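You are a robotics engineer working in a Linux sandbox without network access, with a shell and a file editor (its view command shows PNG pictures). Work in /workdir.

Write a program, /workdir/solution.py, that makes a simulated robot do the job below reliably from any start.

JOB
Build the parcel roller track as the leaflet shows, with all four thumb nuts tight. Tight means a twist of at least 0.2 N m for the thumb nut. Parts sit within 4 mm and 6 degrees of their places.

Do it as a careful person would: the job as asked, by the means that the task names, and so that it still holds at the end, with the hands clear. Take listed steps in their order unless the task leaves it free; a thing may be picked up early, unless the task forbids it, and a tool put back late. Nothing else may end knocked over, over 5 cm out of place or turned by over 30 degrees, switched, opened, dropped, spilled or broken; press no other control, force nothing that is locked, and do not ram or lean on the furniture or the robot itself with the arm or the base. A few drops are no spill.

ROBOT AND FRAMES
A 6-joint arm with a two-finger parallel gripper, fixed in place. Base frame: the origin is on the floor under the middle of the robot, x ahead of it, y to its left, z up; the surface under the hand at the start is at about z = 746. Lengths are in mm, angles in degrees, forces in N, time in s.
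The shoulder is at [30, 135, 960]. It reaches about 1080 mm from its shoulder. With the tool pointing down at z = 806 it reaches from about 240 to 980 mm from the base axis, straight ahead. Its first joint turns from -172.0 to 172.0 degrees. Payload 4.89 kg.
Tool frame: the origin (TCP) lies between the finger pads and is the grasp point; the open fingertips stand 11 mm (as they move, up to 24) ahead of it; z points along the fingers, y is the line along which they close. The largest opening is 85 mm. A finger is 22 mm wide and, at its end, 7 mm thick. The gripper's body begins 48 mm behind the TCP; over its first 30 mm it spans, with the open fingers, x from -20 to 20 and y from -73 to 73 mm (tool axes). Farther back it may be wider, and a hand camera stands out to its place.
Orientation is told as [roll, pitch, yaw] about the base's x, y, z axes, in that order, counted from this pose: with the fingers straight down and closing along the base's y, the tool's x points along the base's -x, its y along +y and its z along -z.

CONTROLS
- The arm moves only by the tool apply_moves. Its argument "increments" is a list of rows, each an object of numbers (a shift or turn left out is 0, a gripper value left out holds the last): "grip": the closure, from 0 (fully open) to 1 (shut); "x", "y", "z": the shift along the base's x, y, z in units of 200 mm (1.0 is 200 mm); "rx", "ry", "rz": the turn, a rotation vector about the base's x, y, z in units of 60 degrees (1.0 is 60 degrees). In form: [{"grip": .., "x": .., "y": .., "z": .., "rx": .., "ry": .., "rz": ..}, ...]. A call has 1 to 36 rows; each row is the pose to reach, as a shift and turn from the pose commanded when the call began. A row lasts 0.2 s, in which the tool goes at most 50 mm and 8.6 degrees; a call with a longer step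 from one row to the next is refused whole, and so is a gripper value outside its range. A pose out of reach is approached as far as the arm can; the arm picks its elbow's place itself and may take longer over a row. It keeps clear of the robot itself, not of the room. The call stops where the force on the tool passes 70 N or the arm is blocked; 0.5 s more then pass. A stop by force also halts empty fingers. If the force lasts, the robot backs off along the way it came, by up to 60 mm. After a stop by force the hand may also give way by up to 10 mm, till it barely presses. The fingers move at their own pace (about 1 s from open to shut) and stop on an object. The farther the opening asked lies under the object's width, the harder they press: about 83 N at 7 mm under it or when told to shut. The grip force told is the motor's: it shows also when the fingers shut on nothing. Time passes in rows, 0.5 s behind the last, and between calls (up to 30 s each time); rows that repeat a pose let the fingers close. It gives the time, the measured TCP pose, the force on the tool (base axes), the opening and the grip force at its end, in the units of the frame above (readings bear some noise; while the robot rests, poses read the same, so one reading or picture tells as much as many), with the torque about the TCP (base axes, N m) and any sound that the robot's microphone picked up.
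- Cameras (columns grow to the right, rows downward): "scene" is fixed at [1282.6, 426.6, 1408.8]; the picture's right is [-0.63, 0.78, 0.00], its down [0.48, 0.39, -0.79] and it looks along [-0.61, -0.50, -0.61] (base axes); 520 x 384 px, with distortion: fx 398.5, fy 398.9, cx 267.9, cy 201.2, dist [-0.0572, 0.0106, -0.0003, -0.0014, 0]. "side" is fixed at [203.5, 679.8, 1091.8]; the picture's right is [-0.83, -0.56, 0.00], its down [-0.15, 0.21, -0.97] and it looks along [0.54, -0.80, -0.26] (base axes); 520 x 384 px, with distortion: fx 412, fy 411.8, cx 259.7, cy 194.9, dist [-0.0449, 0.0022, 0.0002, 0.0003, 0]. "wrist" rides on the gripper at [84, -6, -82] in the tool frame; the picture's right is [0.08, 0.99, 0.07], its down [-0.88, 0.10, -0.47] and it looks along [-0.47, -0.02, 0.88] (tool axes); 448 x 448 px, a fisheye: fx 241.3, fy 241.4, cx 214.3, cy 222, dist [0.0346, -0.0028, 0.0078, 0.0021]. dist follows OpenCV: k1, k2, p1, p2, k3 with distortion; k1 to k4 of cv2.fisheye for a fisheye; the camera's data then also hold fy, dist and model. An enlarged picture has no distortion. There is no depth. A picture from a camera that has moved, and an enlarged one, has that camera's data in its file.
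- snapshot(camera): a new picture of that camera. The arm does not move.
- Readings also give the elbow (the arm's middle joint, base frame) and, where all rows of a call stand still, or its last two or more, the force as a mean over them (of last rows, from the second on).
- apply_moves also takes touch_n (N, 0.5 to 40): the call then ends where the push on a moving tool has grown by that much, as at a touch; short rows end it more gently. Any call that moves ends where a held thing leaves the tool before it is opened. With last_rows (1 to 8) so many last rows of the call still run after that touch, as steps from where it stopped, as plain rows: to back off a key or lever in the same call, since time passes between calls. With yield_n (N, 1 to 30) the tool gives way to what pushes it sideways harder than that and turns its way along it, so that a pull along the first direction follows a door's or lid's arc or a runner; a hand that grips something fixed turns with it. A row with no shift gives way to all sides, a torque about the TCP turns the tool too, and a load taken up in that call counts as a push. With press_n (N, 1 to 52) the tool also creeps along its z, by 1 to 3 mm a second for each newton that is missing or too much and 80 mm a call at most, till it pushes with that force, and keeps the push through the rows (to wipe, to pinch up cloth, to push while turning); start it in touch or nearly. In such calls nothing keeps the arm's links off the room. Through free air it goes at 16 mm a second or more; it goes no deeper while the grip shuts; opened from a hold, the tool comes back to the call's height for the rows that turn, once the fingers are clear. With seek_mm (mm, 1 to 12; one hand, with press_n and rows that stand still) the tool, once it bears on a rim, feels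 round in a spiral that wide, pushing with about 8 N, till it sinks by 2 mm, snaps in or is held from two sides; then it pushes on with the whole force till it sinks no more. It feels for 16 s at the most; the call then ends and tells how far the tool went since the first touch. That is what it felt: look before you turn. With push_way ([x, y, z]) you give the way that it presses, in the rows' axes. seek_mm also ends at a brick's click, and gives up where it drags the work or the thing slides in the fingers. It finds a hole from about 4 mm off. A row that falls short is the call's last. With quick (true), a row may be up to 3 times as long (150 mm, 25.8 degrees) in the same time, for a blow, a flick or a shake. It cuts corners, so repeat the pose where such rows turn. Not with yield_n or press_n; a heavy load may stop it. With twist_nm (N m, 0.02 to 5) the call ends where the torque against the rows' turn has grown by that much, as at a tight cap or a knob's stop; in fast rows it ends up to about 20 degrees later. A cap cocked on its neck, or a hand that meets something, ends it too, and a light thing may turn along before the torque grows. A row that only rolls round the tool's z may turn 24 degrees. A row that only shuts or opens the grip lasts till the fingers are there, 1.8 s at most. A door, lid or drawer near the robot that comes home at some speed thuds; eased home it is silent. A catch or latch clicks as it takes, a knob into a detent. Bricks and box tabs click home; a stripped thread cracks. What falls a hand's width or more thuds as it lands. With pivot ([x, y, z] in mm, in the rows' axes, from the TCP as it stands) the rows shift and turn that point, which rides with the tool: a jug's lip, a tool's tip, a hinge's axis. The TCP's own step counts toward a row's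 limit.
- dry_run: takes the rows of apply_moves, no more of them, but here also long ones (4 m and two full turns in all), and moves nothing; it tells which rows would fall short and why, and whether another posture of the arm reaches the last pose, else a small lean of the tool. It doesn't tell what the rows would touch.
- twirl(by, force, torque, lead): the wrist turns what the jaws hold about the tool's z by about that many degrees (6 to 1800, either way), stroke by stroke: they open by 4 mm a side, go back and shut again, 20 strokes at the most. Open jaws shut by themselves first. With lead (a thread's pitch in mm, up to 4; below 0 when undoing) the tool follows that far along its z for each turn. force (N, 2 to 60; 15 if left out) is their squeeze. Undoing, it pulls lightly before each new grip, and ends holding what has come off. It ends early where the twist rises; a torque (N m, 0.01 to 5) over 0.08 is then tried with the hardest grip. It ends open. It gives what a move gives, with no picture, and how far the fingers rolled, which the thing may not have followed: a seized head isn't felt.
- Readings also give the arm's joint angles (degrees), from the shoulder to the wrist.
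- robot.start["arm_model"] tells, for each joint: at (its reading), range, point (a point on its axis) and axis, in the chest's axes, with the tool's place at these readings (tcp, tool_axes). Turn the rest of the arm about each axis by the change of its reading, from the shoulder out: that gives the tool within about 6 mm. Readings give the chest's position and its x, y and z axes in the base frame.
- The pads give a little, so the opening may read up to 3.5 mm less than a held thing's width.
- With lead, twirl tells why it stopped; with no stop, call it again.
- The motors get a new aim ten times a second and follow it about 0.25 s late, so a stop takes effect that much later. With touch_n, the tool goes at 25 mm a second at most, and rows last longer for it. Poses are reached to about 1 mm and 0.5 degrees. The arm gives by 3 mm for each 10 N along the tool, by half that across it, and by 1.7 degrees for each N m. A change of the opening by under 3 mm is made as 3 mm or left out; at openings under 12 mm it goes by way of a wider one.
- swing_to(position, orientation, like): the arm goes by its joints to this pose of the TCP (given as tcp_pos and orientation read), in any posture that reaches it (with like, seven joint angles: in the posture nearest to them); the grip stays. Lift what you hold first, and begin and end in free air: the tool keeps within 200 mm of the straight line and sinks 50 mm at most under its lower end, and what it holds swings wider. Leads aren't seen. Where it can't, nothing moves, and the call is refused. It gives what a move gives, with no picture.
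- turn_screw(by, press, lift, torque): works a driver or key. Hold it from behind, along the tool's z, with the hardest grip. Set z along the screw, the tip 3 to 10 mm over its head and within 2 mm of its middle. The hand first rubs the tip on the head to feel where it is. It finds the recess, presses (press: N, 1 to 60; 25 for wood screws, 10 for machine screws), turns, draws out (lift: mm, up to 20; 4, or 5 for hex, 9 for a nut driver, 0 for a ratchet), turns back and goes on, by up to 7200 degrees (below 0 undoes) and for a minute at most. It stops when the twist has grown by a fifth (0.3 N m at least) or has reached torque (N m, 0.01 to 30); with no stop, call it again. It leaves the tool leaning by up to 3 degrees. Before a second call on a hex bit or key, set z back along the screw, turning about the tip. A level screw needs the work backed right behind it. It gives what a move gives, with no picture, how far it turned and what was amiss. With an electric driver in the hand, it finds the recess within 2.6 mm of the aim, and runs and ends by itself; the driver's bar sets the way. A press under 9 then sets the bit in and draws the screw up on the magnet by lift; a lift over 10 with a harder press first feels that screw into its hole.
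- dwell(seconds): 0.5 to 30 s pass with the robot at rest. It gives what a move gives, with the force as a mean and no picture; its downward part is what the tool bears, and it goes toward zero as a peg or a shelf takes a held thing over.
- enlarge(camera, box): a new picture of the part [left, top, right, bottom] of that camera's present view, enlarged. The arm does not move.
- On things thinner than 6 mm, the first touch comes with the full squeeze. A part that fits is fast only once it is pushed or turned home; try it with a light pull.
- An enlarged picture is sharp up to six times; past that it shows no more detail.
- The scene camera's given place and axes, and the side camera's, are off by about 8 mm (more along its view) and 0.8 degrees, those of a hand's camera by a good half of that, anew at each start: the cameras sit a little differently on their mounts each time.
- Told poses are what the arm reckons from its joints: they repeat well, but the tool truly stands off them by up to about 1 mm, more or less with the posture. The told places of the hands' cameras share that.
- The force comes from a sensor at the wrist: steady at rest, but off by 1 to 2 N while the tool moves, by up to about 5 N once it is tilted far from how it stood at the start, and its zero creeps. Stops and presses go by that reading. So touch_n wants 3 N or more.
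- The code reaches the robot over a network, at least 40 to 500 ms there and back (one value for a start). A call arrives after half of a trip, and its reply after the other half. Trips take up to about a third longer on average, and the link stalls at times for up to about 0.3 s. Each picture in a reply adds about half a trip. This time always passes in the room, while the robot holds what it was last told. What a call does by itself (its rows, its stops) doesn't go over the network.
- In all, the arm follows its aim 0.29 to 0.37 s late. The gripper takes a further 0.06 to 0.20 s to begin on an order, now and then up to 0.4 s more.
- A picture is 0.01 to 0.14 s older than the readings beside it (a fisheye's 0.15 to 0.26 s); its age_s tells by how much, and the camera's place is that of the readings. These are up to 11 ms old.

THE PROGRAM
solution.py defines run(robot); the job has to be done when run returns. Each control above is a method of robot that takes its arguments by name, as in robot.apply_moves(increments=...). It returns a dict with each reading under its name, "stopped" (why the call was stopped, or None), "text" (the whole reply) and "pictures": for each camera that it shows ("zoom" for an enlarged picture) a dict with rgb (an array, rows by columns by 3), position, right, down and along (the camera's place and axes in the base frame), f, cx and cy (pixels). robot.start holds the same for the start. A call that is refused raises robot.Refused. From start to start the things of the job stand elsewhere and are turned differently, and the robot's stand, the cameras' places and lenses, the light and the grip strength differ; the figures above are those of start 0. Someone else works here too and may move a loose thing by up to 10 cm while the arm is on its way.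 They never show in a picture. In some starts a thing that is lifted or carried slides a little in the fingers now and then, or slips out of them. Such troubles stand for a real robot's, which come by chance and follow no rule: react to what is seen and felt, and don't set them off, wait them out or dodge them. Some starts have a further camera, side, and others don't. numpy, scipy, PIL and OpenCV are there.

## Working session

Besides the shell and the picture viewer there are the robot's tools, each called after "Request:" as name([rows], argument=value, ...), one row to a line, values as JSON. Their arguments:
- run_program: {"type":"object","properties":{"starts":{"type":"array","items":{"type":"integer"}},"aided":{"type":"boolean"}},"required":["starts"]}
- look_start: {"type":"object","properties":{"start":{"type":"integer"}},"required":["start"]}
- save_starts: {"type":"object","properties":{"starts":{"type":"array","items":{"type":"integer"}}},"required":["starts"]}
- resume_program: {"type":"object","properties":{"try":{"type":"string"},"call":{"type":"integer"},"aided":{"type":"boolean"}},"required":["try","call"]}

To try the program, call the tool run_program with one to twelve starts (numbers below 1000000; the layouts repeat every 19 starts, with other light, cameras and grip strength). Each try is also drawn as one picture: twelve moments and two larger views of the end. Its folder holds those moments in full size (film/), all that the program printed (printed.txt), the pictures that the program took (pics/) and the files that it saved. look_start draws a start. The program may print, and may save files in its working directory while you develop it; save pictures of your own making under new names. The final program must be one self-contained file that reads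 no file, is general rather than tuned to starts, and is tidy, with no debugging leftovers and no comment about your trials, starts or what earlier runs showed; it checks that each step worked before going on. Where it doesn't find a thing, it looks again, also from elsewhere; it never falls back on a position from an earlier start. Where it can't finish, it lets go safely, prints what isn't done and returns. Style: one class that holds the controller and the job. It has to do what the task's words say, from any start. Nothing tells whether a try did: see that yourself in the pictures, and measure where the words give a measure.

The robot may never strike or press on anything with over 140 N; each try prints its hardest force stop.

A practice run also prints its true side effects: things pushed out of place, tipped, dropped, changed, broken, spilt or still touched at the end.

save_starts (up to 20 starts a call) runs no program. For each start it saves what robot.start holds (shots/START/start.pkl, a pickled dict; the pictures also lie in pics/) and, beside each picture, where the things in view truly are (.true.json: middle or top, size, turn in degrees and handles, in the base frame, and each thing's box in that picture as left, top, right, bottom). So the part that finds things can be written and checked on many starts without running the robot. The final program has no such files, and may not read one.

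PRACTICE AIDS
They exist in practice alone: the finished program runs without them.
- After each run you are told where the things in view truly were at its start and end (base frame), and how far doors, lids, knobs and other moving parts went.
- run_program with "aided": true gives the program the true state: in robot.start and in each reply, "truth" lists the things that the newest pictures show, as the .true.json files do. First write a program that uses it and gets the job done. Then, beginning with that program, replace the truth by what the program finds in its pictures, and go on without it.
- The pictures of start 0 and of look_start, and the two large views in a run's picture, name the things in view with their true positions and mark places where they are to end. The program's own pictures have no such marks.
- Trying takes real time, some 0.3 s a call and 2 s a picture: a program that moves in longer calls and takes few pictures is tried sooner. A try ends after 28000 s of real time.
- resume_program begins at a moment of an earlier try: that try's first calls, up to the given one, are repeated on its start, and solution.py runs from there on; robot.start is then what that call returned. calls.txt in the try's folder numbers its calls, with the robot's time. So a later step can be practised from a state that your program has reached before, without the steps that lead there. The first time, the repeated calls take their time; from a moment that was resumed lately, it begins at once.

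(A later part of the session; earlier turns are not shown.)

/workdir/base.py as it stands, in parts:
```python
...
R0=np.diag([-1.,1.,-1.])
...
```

View /workdir/pics/m.png

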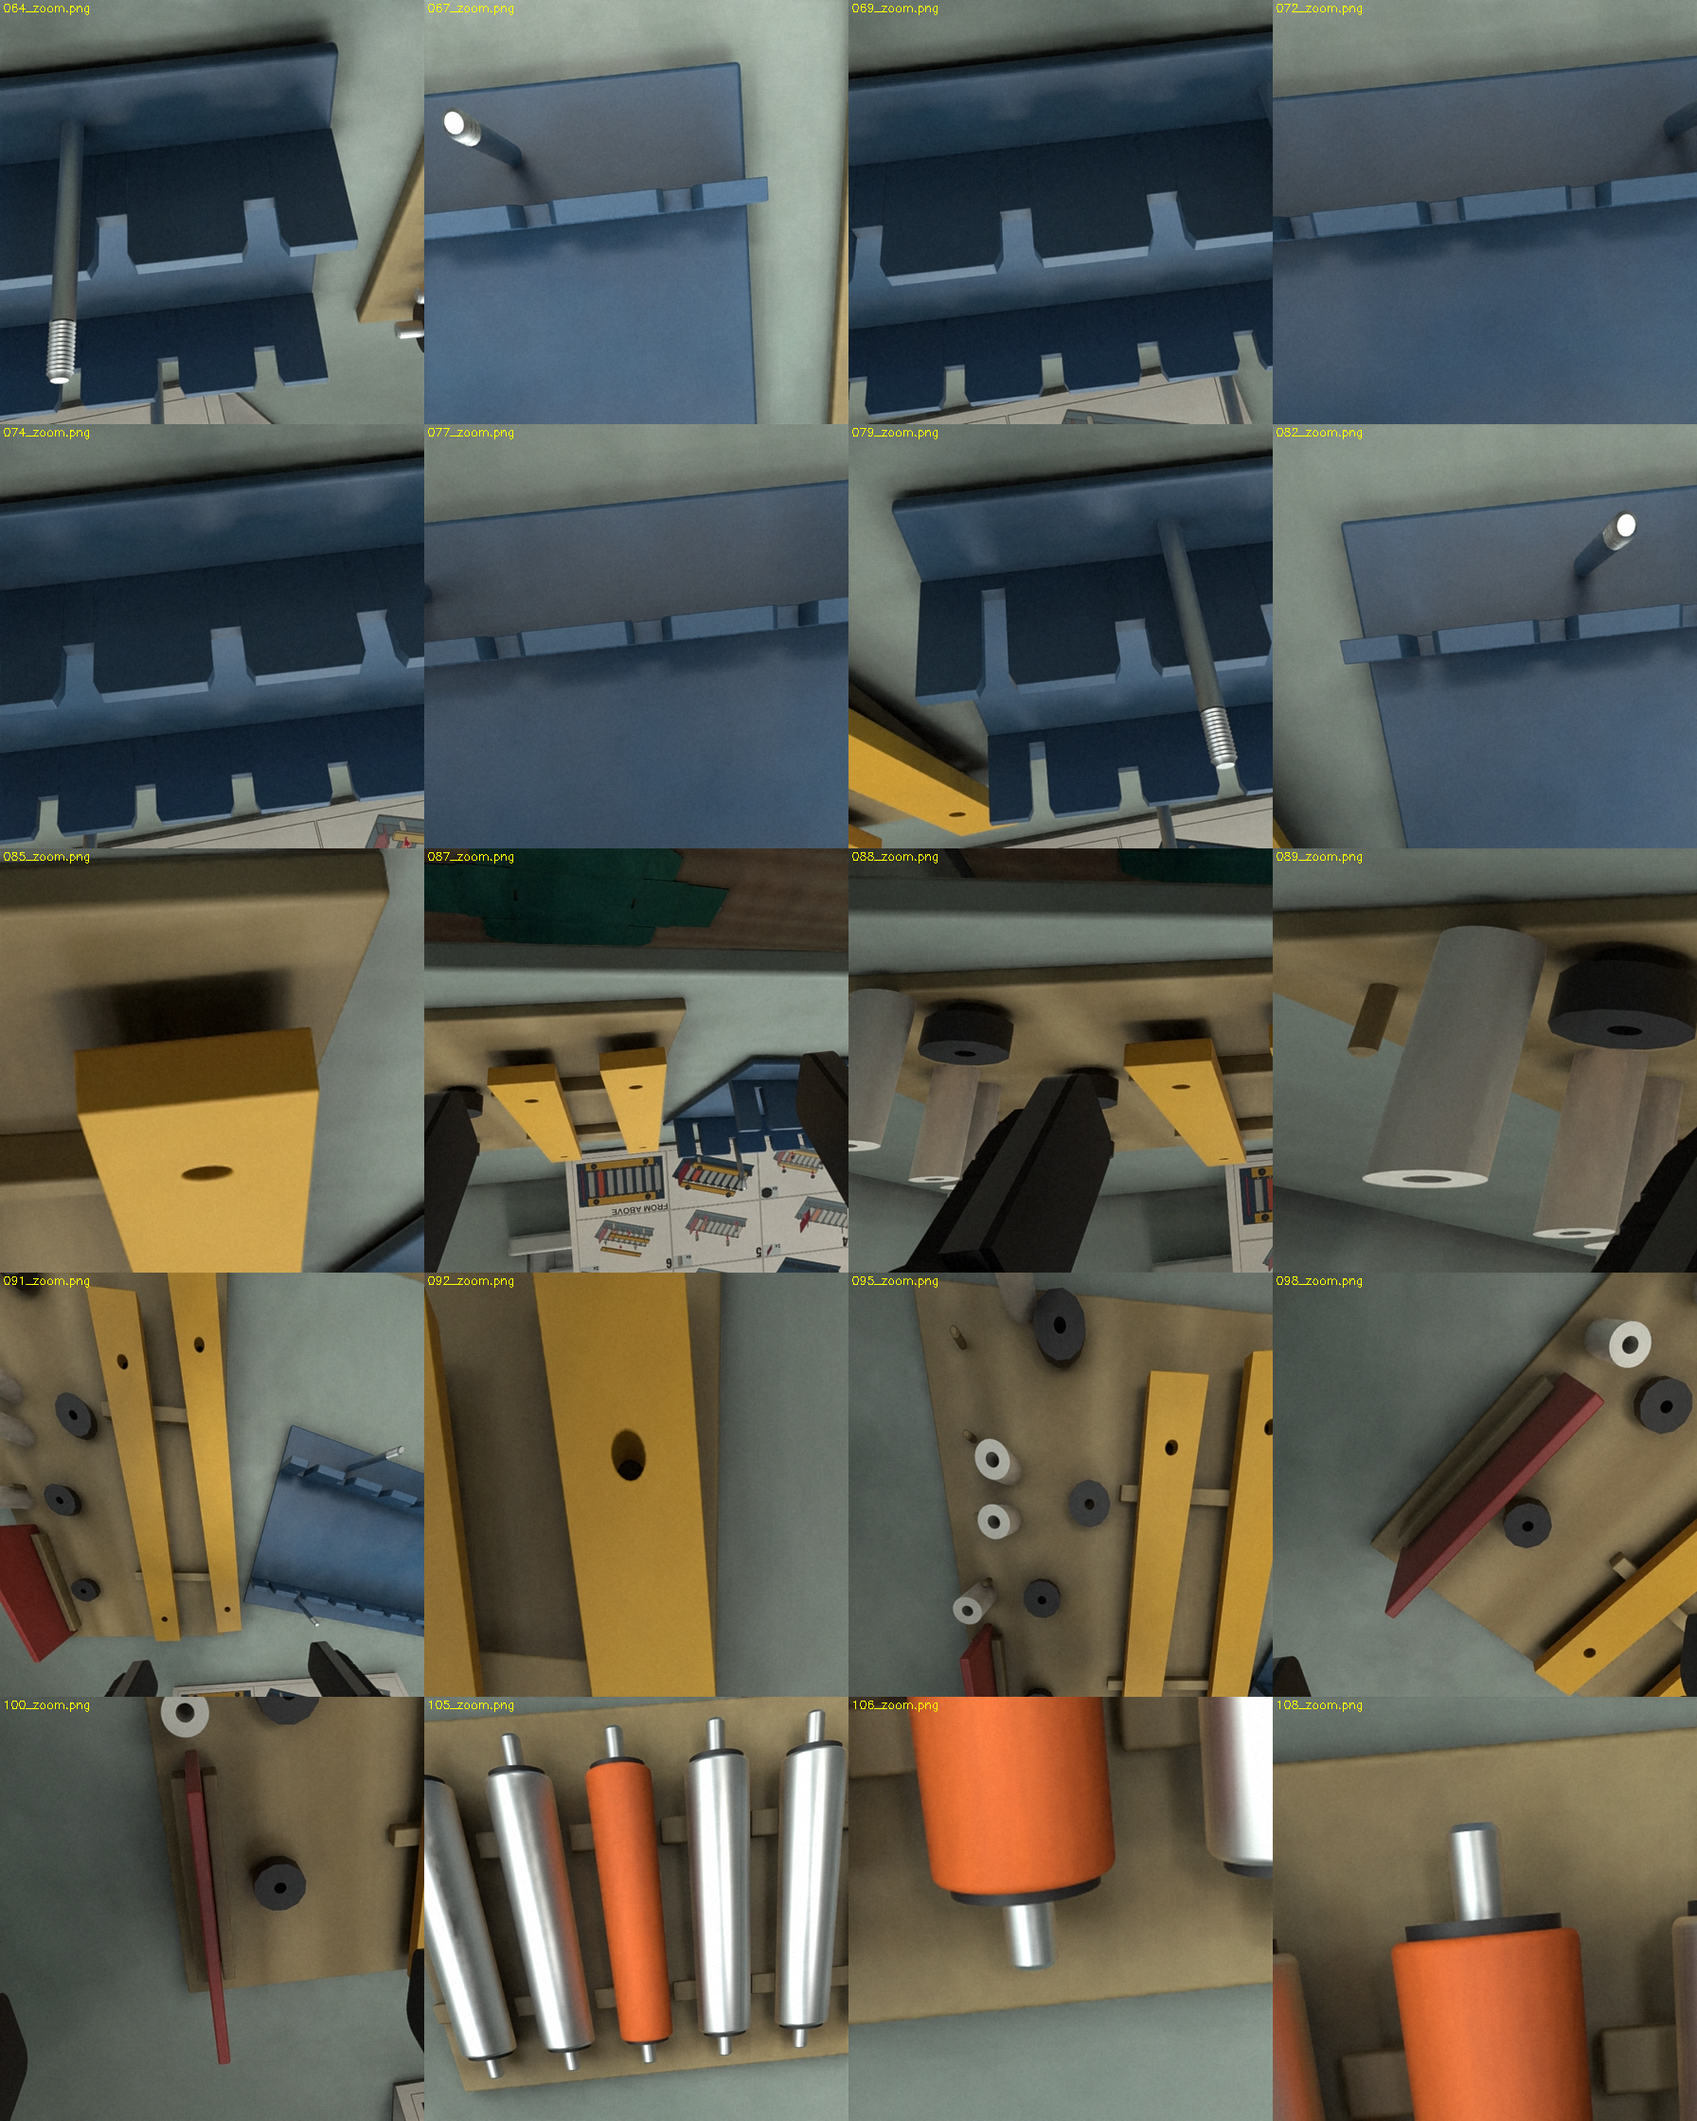

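View /workdir/pics/m2.png

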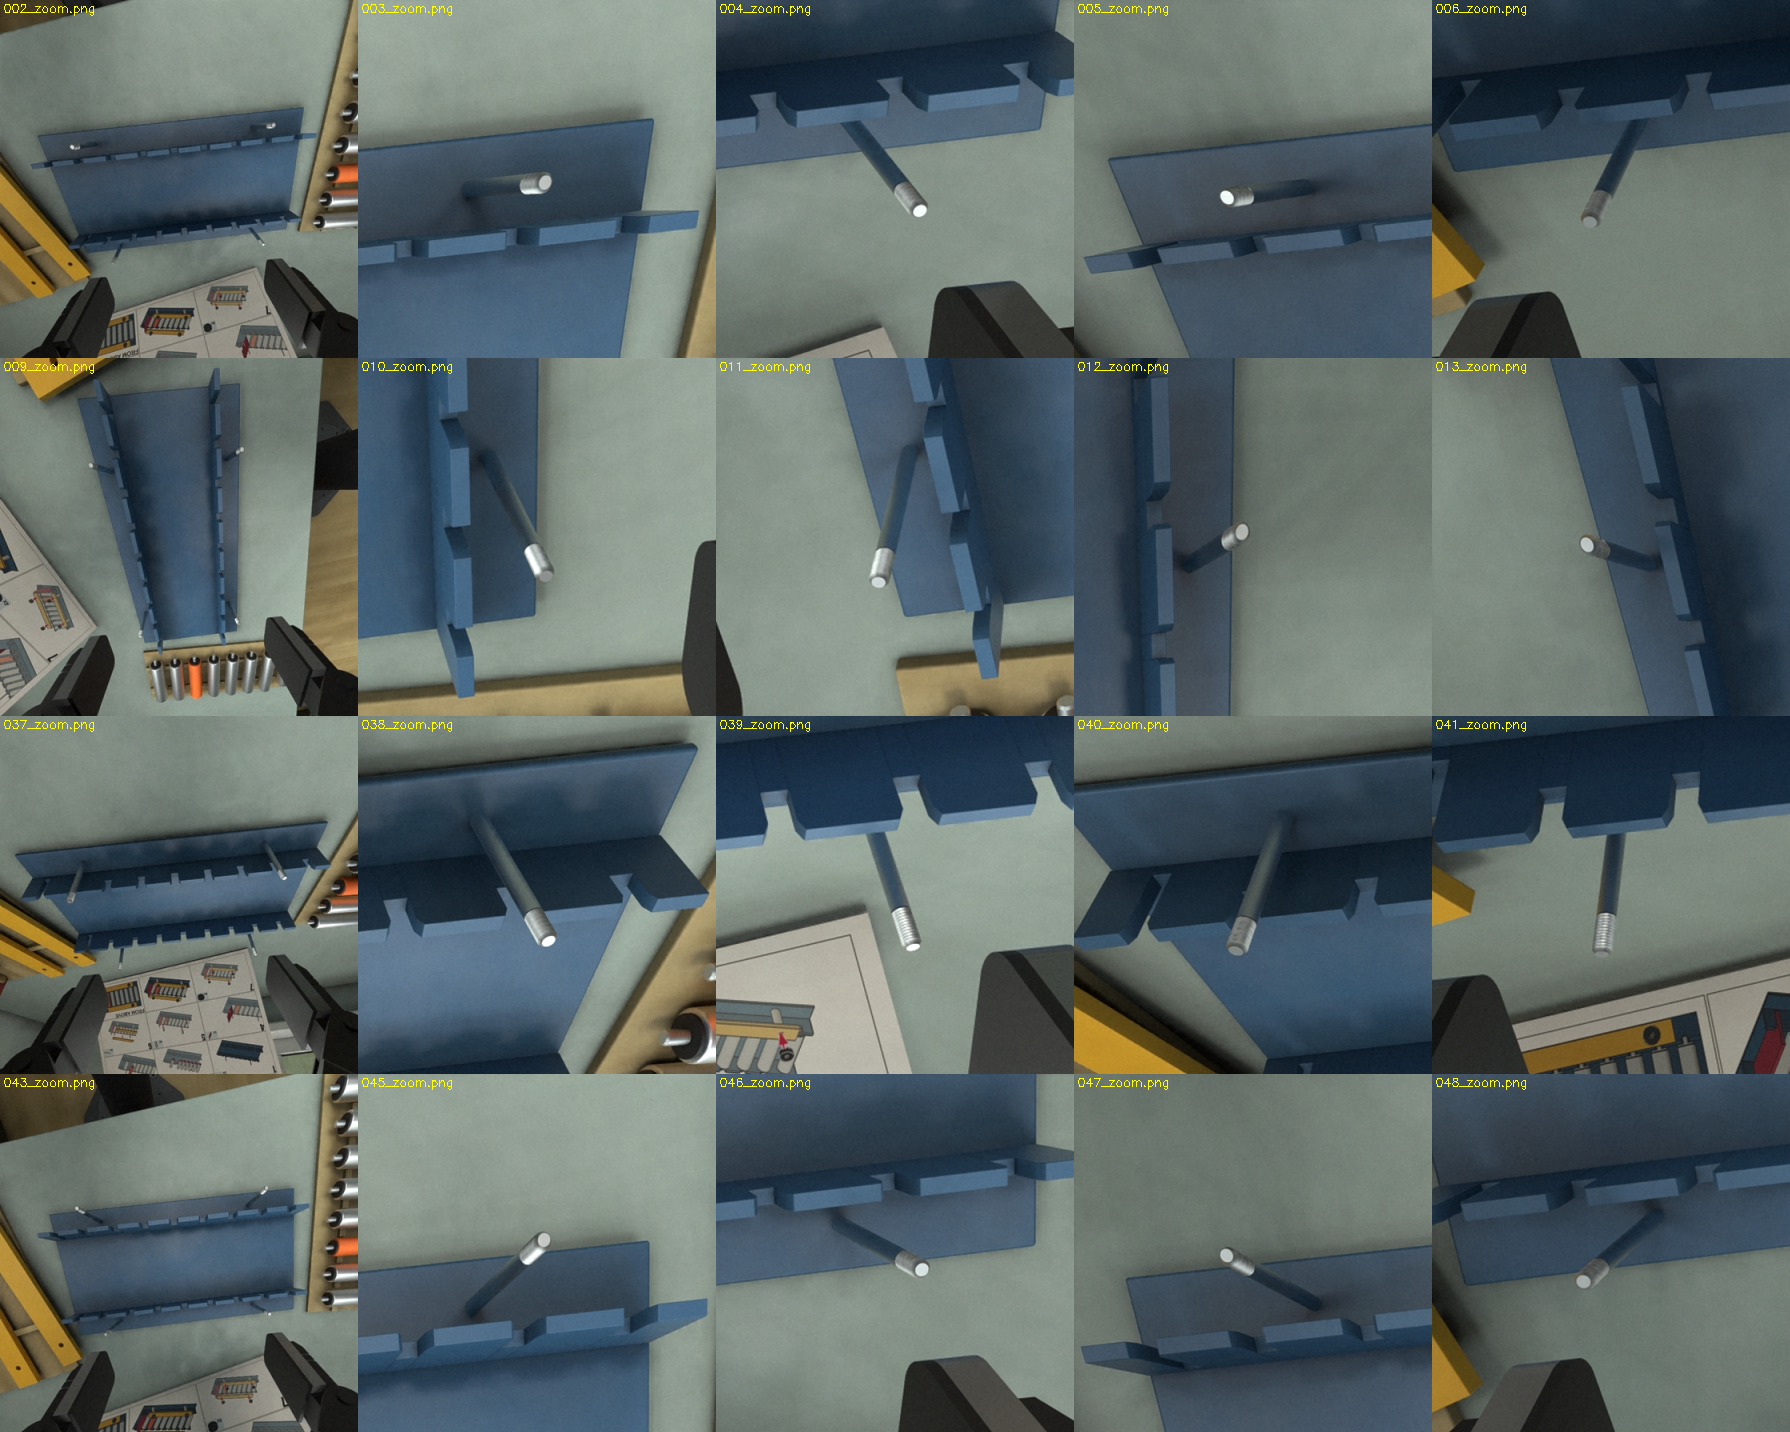

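```bash
cd /workdir && cat > geo0.py <<'E'
import json,glob,numpy as np,cv2
from types import SimpleNamespace as NS
from scipy.spatial.transform import Rotation as Rot
from scipy.optimize import least_squares
np.set_printoptions(precision=2,suppress=True,linewidth=160)
def load(f):
    j=json.load(open(f[:-4]+'.json')); rgb=cv2.imread(f)[:,:,::-1]
    R=Rot.from_matrix(np.array([j['right'],j['down'],j['along']]).T).as_matrix()
    return NS(rgb=rgb,C0=np.array(j['position']),R0=R,f=j['f'],c=np.array([j['cx'],j['cy']]),name=f)
def cam(v,d): return v.C0+v.R0@d[:3], v.R0@Rot.from_rotvec(np.radians(d[3:6])).as_matrix()
def proj(v,P,d):
    C,R=cam(v,d); q=(P-C)@R; return v.f*q[...,:2]/q[...,2:]+v.c
def ortho(v,d,O,A,B,ra,rb,res):
    a=np.arange(ra[0],ra[1],res); b=np.arange(rb[0],rb[1],res)
    P=O+a[None,:,None]*A+b[:,None,None]*B
    u=proj(v,P,d).astype(np.float32)
    im=cv2.remap(np.ascontiguousarray(v.rgb[:,:,::-1]),u[...,0],u[...,1],cv2.INTER_CUBIC)
    im=(255*(im/255.)**0.7).astype(np.uint8)
    for x in range(int(np.ceil(ra[0]/5))*5,int(ra[1]),5):
        for y in range(int(np.ceil(rb[0]/5))*5,int(rb[1]),5):
            cv2.circle(im,(int(round((x-ra[0])/res)),int(round((y-rb[0])/res))),1,(0,0,255) if x%10==0 and y%10==0 else (0,255,255),-1)
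        if x%10==0: cv2.putText(im,str(x),(int((x-ra[0])/res)-10,10),0,0.35,(255,255,255),1)
    for y in range(int(np.ceil(rb[0]/10))*10,int(rb[1]),10): cv2.putText(im,str(y),(0,int((y-rb[0])/res)+4),0,0.35,(255,255,255),1)
    return im
if __name__=='__main__':
    V=[load(f) for f in sorted(glob.glob('runs/006_start3/pics/*_zoom.png'))]
    picks={1:(545-358.4,182),2:(919.5-716.8,210),3:(1227-1075.2,197),4:(1589-1433.6,222),6:(545.5-358.4,576-358.4),7:(878.5-716.8,582-358.4),8:(1242-1075.2,531-358.4),9:(1587-1433.6,545-358.4),
           26:(548-358.4,940.5-716.8),27:(913-716.8,946.5-716.8),31:(543-358.4,1240-1075.2),32:(921.5-716.8,1269-1075.2),33:(1226-1075.2,1255-1075.2),34:(1583-1433.6,1282-1075.2)}
    obs={k:np.array(p)/0.8 for k,p in picks.items()}
    def solve(obs,x0):
        f=lambda x: np.concatenate([(proj(V[k],x[6:].reshape(4,3)[k%5-1],x[:6])-u)/V[k].f*np.linalg.norm(x[6:].reshape(4,3)[k%5-1]-V[k].C0) for k,u in obs.items()])
        s=least_squares(f,x0,loss='soft_l1',f_scale=0.3); return s.x,s.fun.reshape(-1,2)
    x=np.r_[np.zeros(6),np.tile([596,127,820.],4)]
    x,r=solve(obs,x); print(x[:6],x[6:].reshape(4,3),r.std())
    a=np.linspace(0,2*np.pi,40,endpoint=False); ring=np.c_[np.cos(a),np.sin(a),0*a]
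    obs={}
    for k in range(45):
        if k%5==0: continue
        v=V[k]; P=x[6:].reshape(4,3)[k%5-1]; g=cv2.GaussianBlur(np.log(v.rgb.astype(np.float32).mean(2)+10),(0,0),0.6)
        ui,uo=proj(v,P+1.8*ring,x[:6]),proj(v,P+2.6*ring,x[:6])
        sh=np.stack(np.meshgrid(np.arange(-8,8,.2),np.arange(-8,8,.2)),-1).reshape(-1,1,2)
        s=lambda u: cv2.remap(g,(u+sh)[...,0].astype(np.float32),(u+sh)[...,1].astype(np.float32),cv2.INTER_LINEAR)
        sc=np.tanh((s(ui)-s(uo))/0.3).mean(1); i=sc.argmax()
        if sc[i]>0.25: obs[k]=proj(v,P,x[:6])+sh[i,0]
    x,r=solve(obs,x); print(x[:6],x[6:].reshape(4,3),r.std())
    for g in range(9): print(g,np.array([e for k,e in zip(obs,r) if k//5==g]).ravel())
    S=x[6:].reshape(4,3); print([np.linalg.norm(S[i]-S[j]) for i,j in((0,1),(2,3),(0,2),(1,3))],S.mean(0))
    np.save('cal3.npy',x)
E
python3 geo0.py
```

```text
[   1.85    1.19    2.88 -212.9  -276.56  -86.81] [[512.42 241.41 822.59]
 [673.55 245.71 822.45]
 [518.61   9.38 822.44]
 [679.76  14.03 823.38]] 0.10128396450278146
[   1.22    0.39    5.66 -177.99 -240.64 -199.29] [[513.44 240.52 821.97]
 [673.22 244.42 822.05]
 [519.12  10.78 822.1 ]
 [678.85  14.7  822.06]] 0.41495470799858813
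0 [-0.29  0.33  0.07  0.11  0.33  0.25  0.07  0.04]
1 [-0.1  -0.06 -0.01  0.17  0.02  0.11 -0.01  0.09]
2 [-0.06  0.05  0.15 -0.1   0.14 -0.    0.02 -0.  ]
3 [-0.11 -0.1   0.07  0.03  0.03 -0.04 -0.08  0.06]
4 [ 0.09 -0.13 -0.01  0.09  0.01  0.08 -0.09 -0.08]
5 [ 0.01 -0.05  0.08  0.06  0.07 -0.08  0.07 -0.07]
6 [-0.12 -0.09  0.05 -0.04 -0.2  -0.23 -0.21 -0.03]
7 [ 2.61 -2.08 -0.45 -0.32 -0.14 -0.03 -0.11 -0.15]
8 [ 0.05  0.04  0.06  0.22  0.08  0.11 -0.07  0.18]
[np.float64(159.8225335488283), np.float64(159.7772130926034), np.float64(229.80906718319858), np.float64(229.79027882803638)] [596.16 127.6  822.05]
```

```bash
cd /workdir && cat > geo1.py <<'E'
from geo0 import *
V={int(f.split('/')[-1][:3]):load(f) for f in sorted(glob.glob('runs/006_start3/pics/*_zoom.png'))}
x=np.load('cal3.npy'); d=x[:6]; S=x[6:].reshape(4,3)
U=(S[2]+S[3]-S[0]-S[1]);U[2]=0;U/=np.linalg.norm(U); Z=np.array([0,0,1.]); W=np.cross(Z,U); O=S.mean(0)-79*Z
r=0.15
a=ortho(V[64],d,O-W*63,U,Z,(-195,-75),(-5,55),r); b=ortho(V[79],d,O-W*63,U,Z,(75,195),(-5,55),r)
c=ortho(V[67],d,O+Z*44,U,W,(-195,-75),(-75,-45),r); e=ortho(V[82],d,O+Z*44,U,W,(75,195),(-75,-45),r)
f=ortho(V[64],d,O-W*80,Z,U,(-10,110),(-125,-105),r); g=ortho(V[64],d,O-W*98,U,Z,(-195,-75),(-10,10),r)
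h=ortho(V[67],d,O+Z*5,U,W,(-195,-75),(-105,-75),r); i=ortho(V[82],d,O+Z*5,U,W,(75,195),(-105,-75),r)
cv2.imwrite('pics/m.png',np.vstack([np.hstack([a,b]),np.hstack([c,e]),np.hstack([f,g]),np.hstack([h,i])]))
E
python3 geo1.py
```

```text
(no output)
```

View /workdir/pics/m.png

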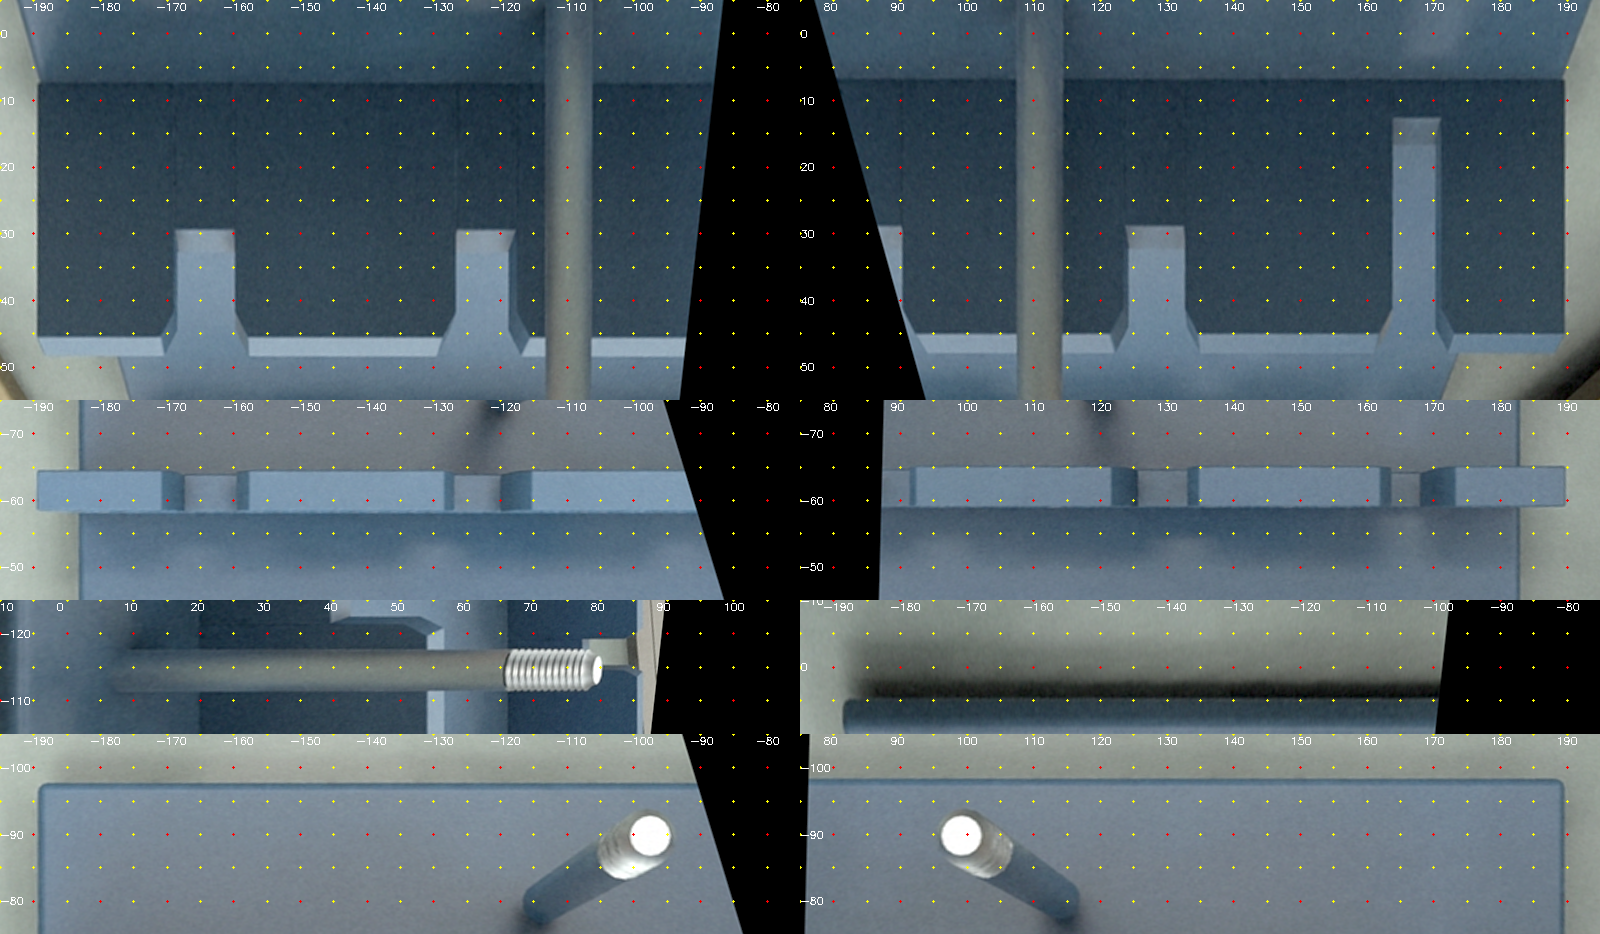

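```bash
cd /workdir && cat > geo2.py <<'E'
from geo0 import *
V={int(f.split('/')[-1][:3]):load(f) for f in sorted(glob.glob('runs/006_start3/pics/*_zoom.png'))}
x=np.load('cal3.npy'); d=x[:6]; Z=np.array([0,0,1.])
def dirs(a): a=np.radians(a); return np.array([np.cos(a),np.sin(a),0]),np.array([-np.sin(a),np.cos(a),0])
def hit(v,u,z):
    C,R=cam(v,d); r=R@np.r_[(np.array(u)-v.c)/v.f,1]; return C+r*(z-C[2])/r[2]
r=0.1
A,B=dirs(88); O=np.array([591,428,765.])
a=ortho(V[108],d,O,A,B,(-80,-40),(-20,20),r); b=ortho(V[106],d,O,A,B,(40,80),(-20,20),r)
A,B=dirs(19); O=np.array([596,-119,771.])
c=ortho(V[92],d,O,A,B,(-135,-95),(-20,20),r)
k=448/431.25
P=hit(V[100],(188*k,(1741-1725)*k),799); print(P)
e=ortho(V[98],d,P,A,B,(-20,20),(-20,20),r)
for z in (763,764,765,766,767,768): print(z,hit(V[100],(285*k,(1919-1725)*k),z),hit(V[98],((1553-1293.75)*k,(1551.5-1293.75)*k),z), hit(V[95],((1077-862.5)*k,(1347-1293.75)*k),z),hit(V[89],((1651-1293.75)*k,(1047-862.5)*k),z))
P=hit(V[100],(285*k,(1919-1725)*k),766)
f=ortho(V[100],d,P,A,B,(-20,20),(-20,20),r)
P=hit(V[95],((1077-862.5)*k,(1347-1293.75)*k),766)
C,_=cam(V[89],d); D=P-C; A,B=dirs(np.degrees(np.arctan2(D[1],D[0]))); print(D)
g=ortho(V[88],d,P,B,Z,(-20,20),(-30,10),r); h=ortho(V[89],d,P,B,Z,(-20,20),(-30,10),r)
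P=np.array([470,-314,799.]); D=P-C; A,B=dirs(np.degrees(np.arctan2(D[1],D[0])))
i=ortho(V[89],d,P,B,Z,(-20,20),(-30,10),r)
cv2.imwrite('pics/m.png',np.vstack([np.hstack([a,b,c,e]),np.hstack([f,g,h,i])]))
E
python3 geo2.py
```

```text
[ 636.21 -316.73  799.  ]
763 [ 723.52 -256.71  763.  ] [ 721.83 -256.14  763.  ] [ 477.59 -290.38  763.  ] [ 493.49 -293.56  763.  ]
764 [ 723.02 -256.98  764.  ] [ 721.68 -256.58  764.  ] [ 477.95 -290.29  764.  ] [ 490.48 -292.76  764.  ]
765 [ 722.53 -257.25  765.  ] [ 721.53 -257.02  765.  ] [ 478.3  -290.19  765.  ] [ 487.47 -291.95  765.  ]
766 [ 722.04 -257.52  766.  ] [ 721.39 -257.46  766.  ] [ 478.65 -290.1   766.  ] [ 484.47 -291.15  766.  ]
767 [ 721.54 -257.79  767.  ] [ 721.24 -257.9   767.  ] [ 479. -290.  767.] [ 481.46 -290.34  767.  ]
768 [ 721.05 -258.06  768.  ] [ 721.09 -258.34  768.  ] [ 479.35 -289.9   768.  ] [ 478.45 -289.54  768.  ]
[215.01 -57.97 -73.43]
```

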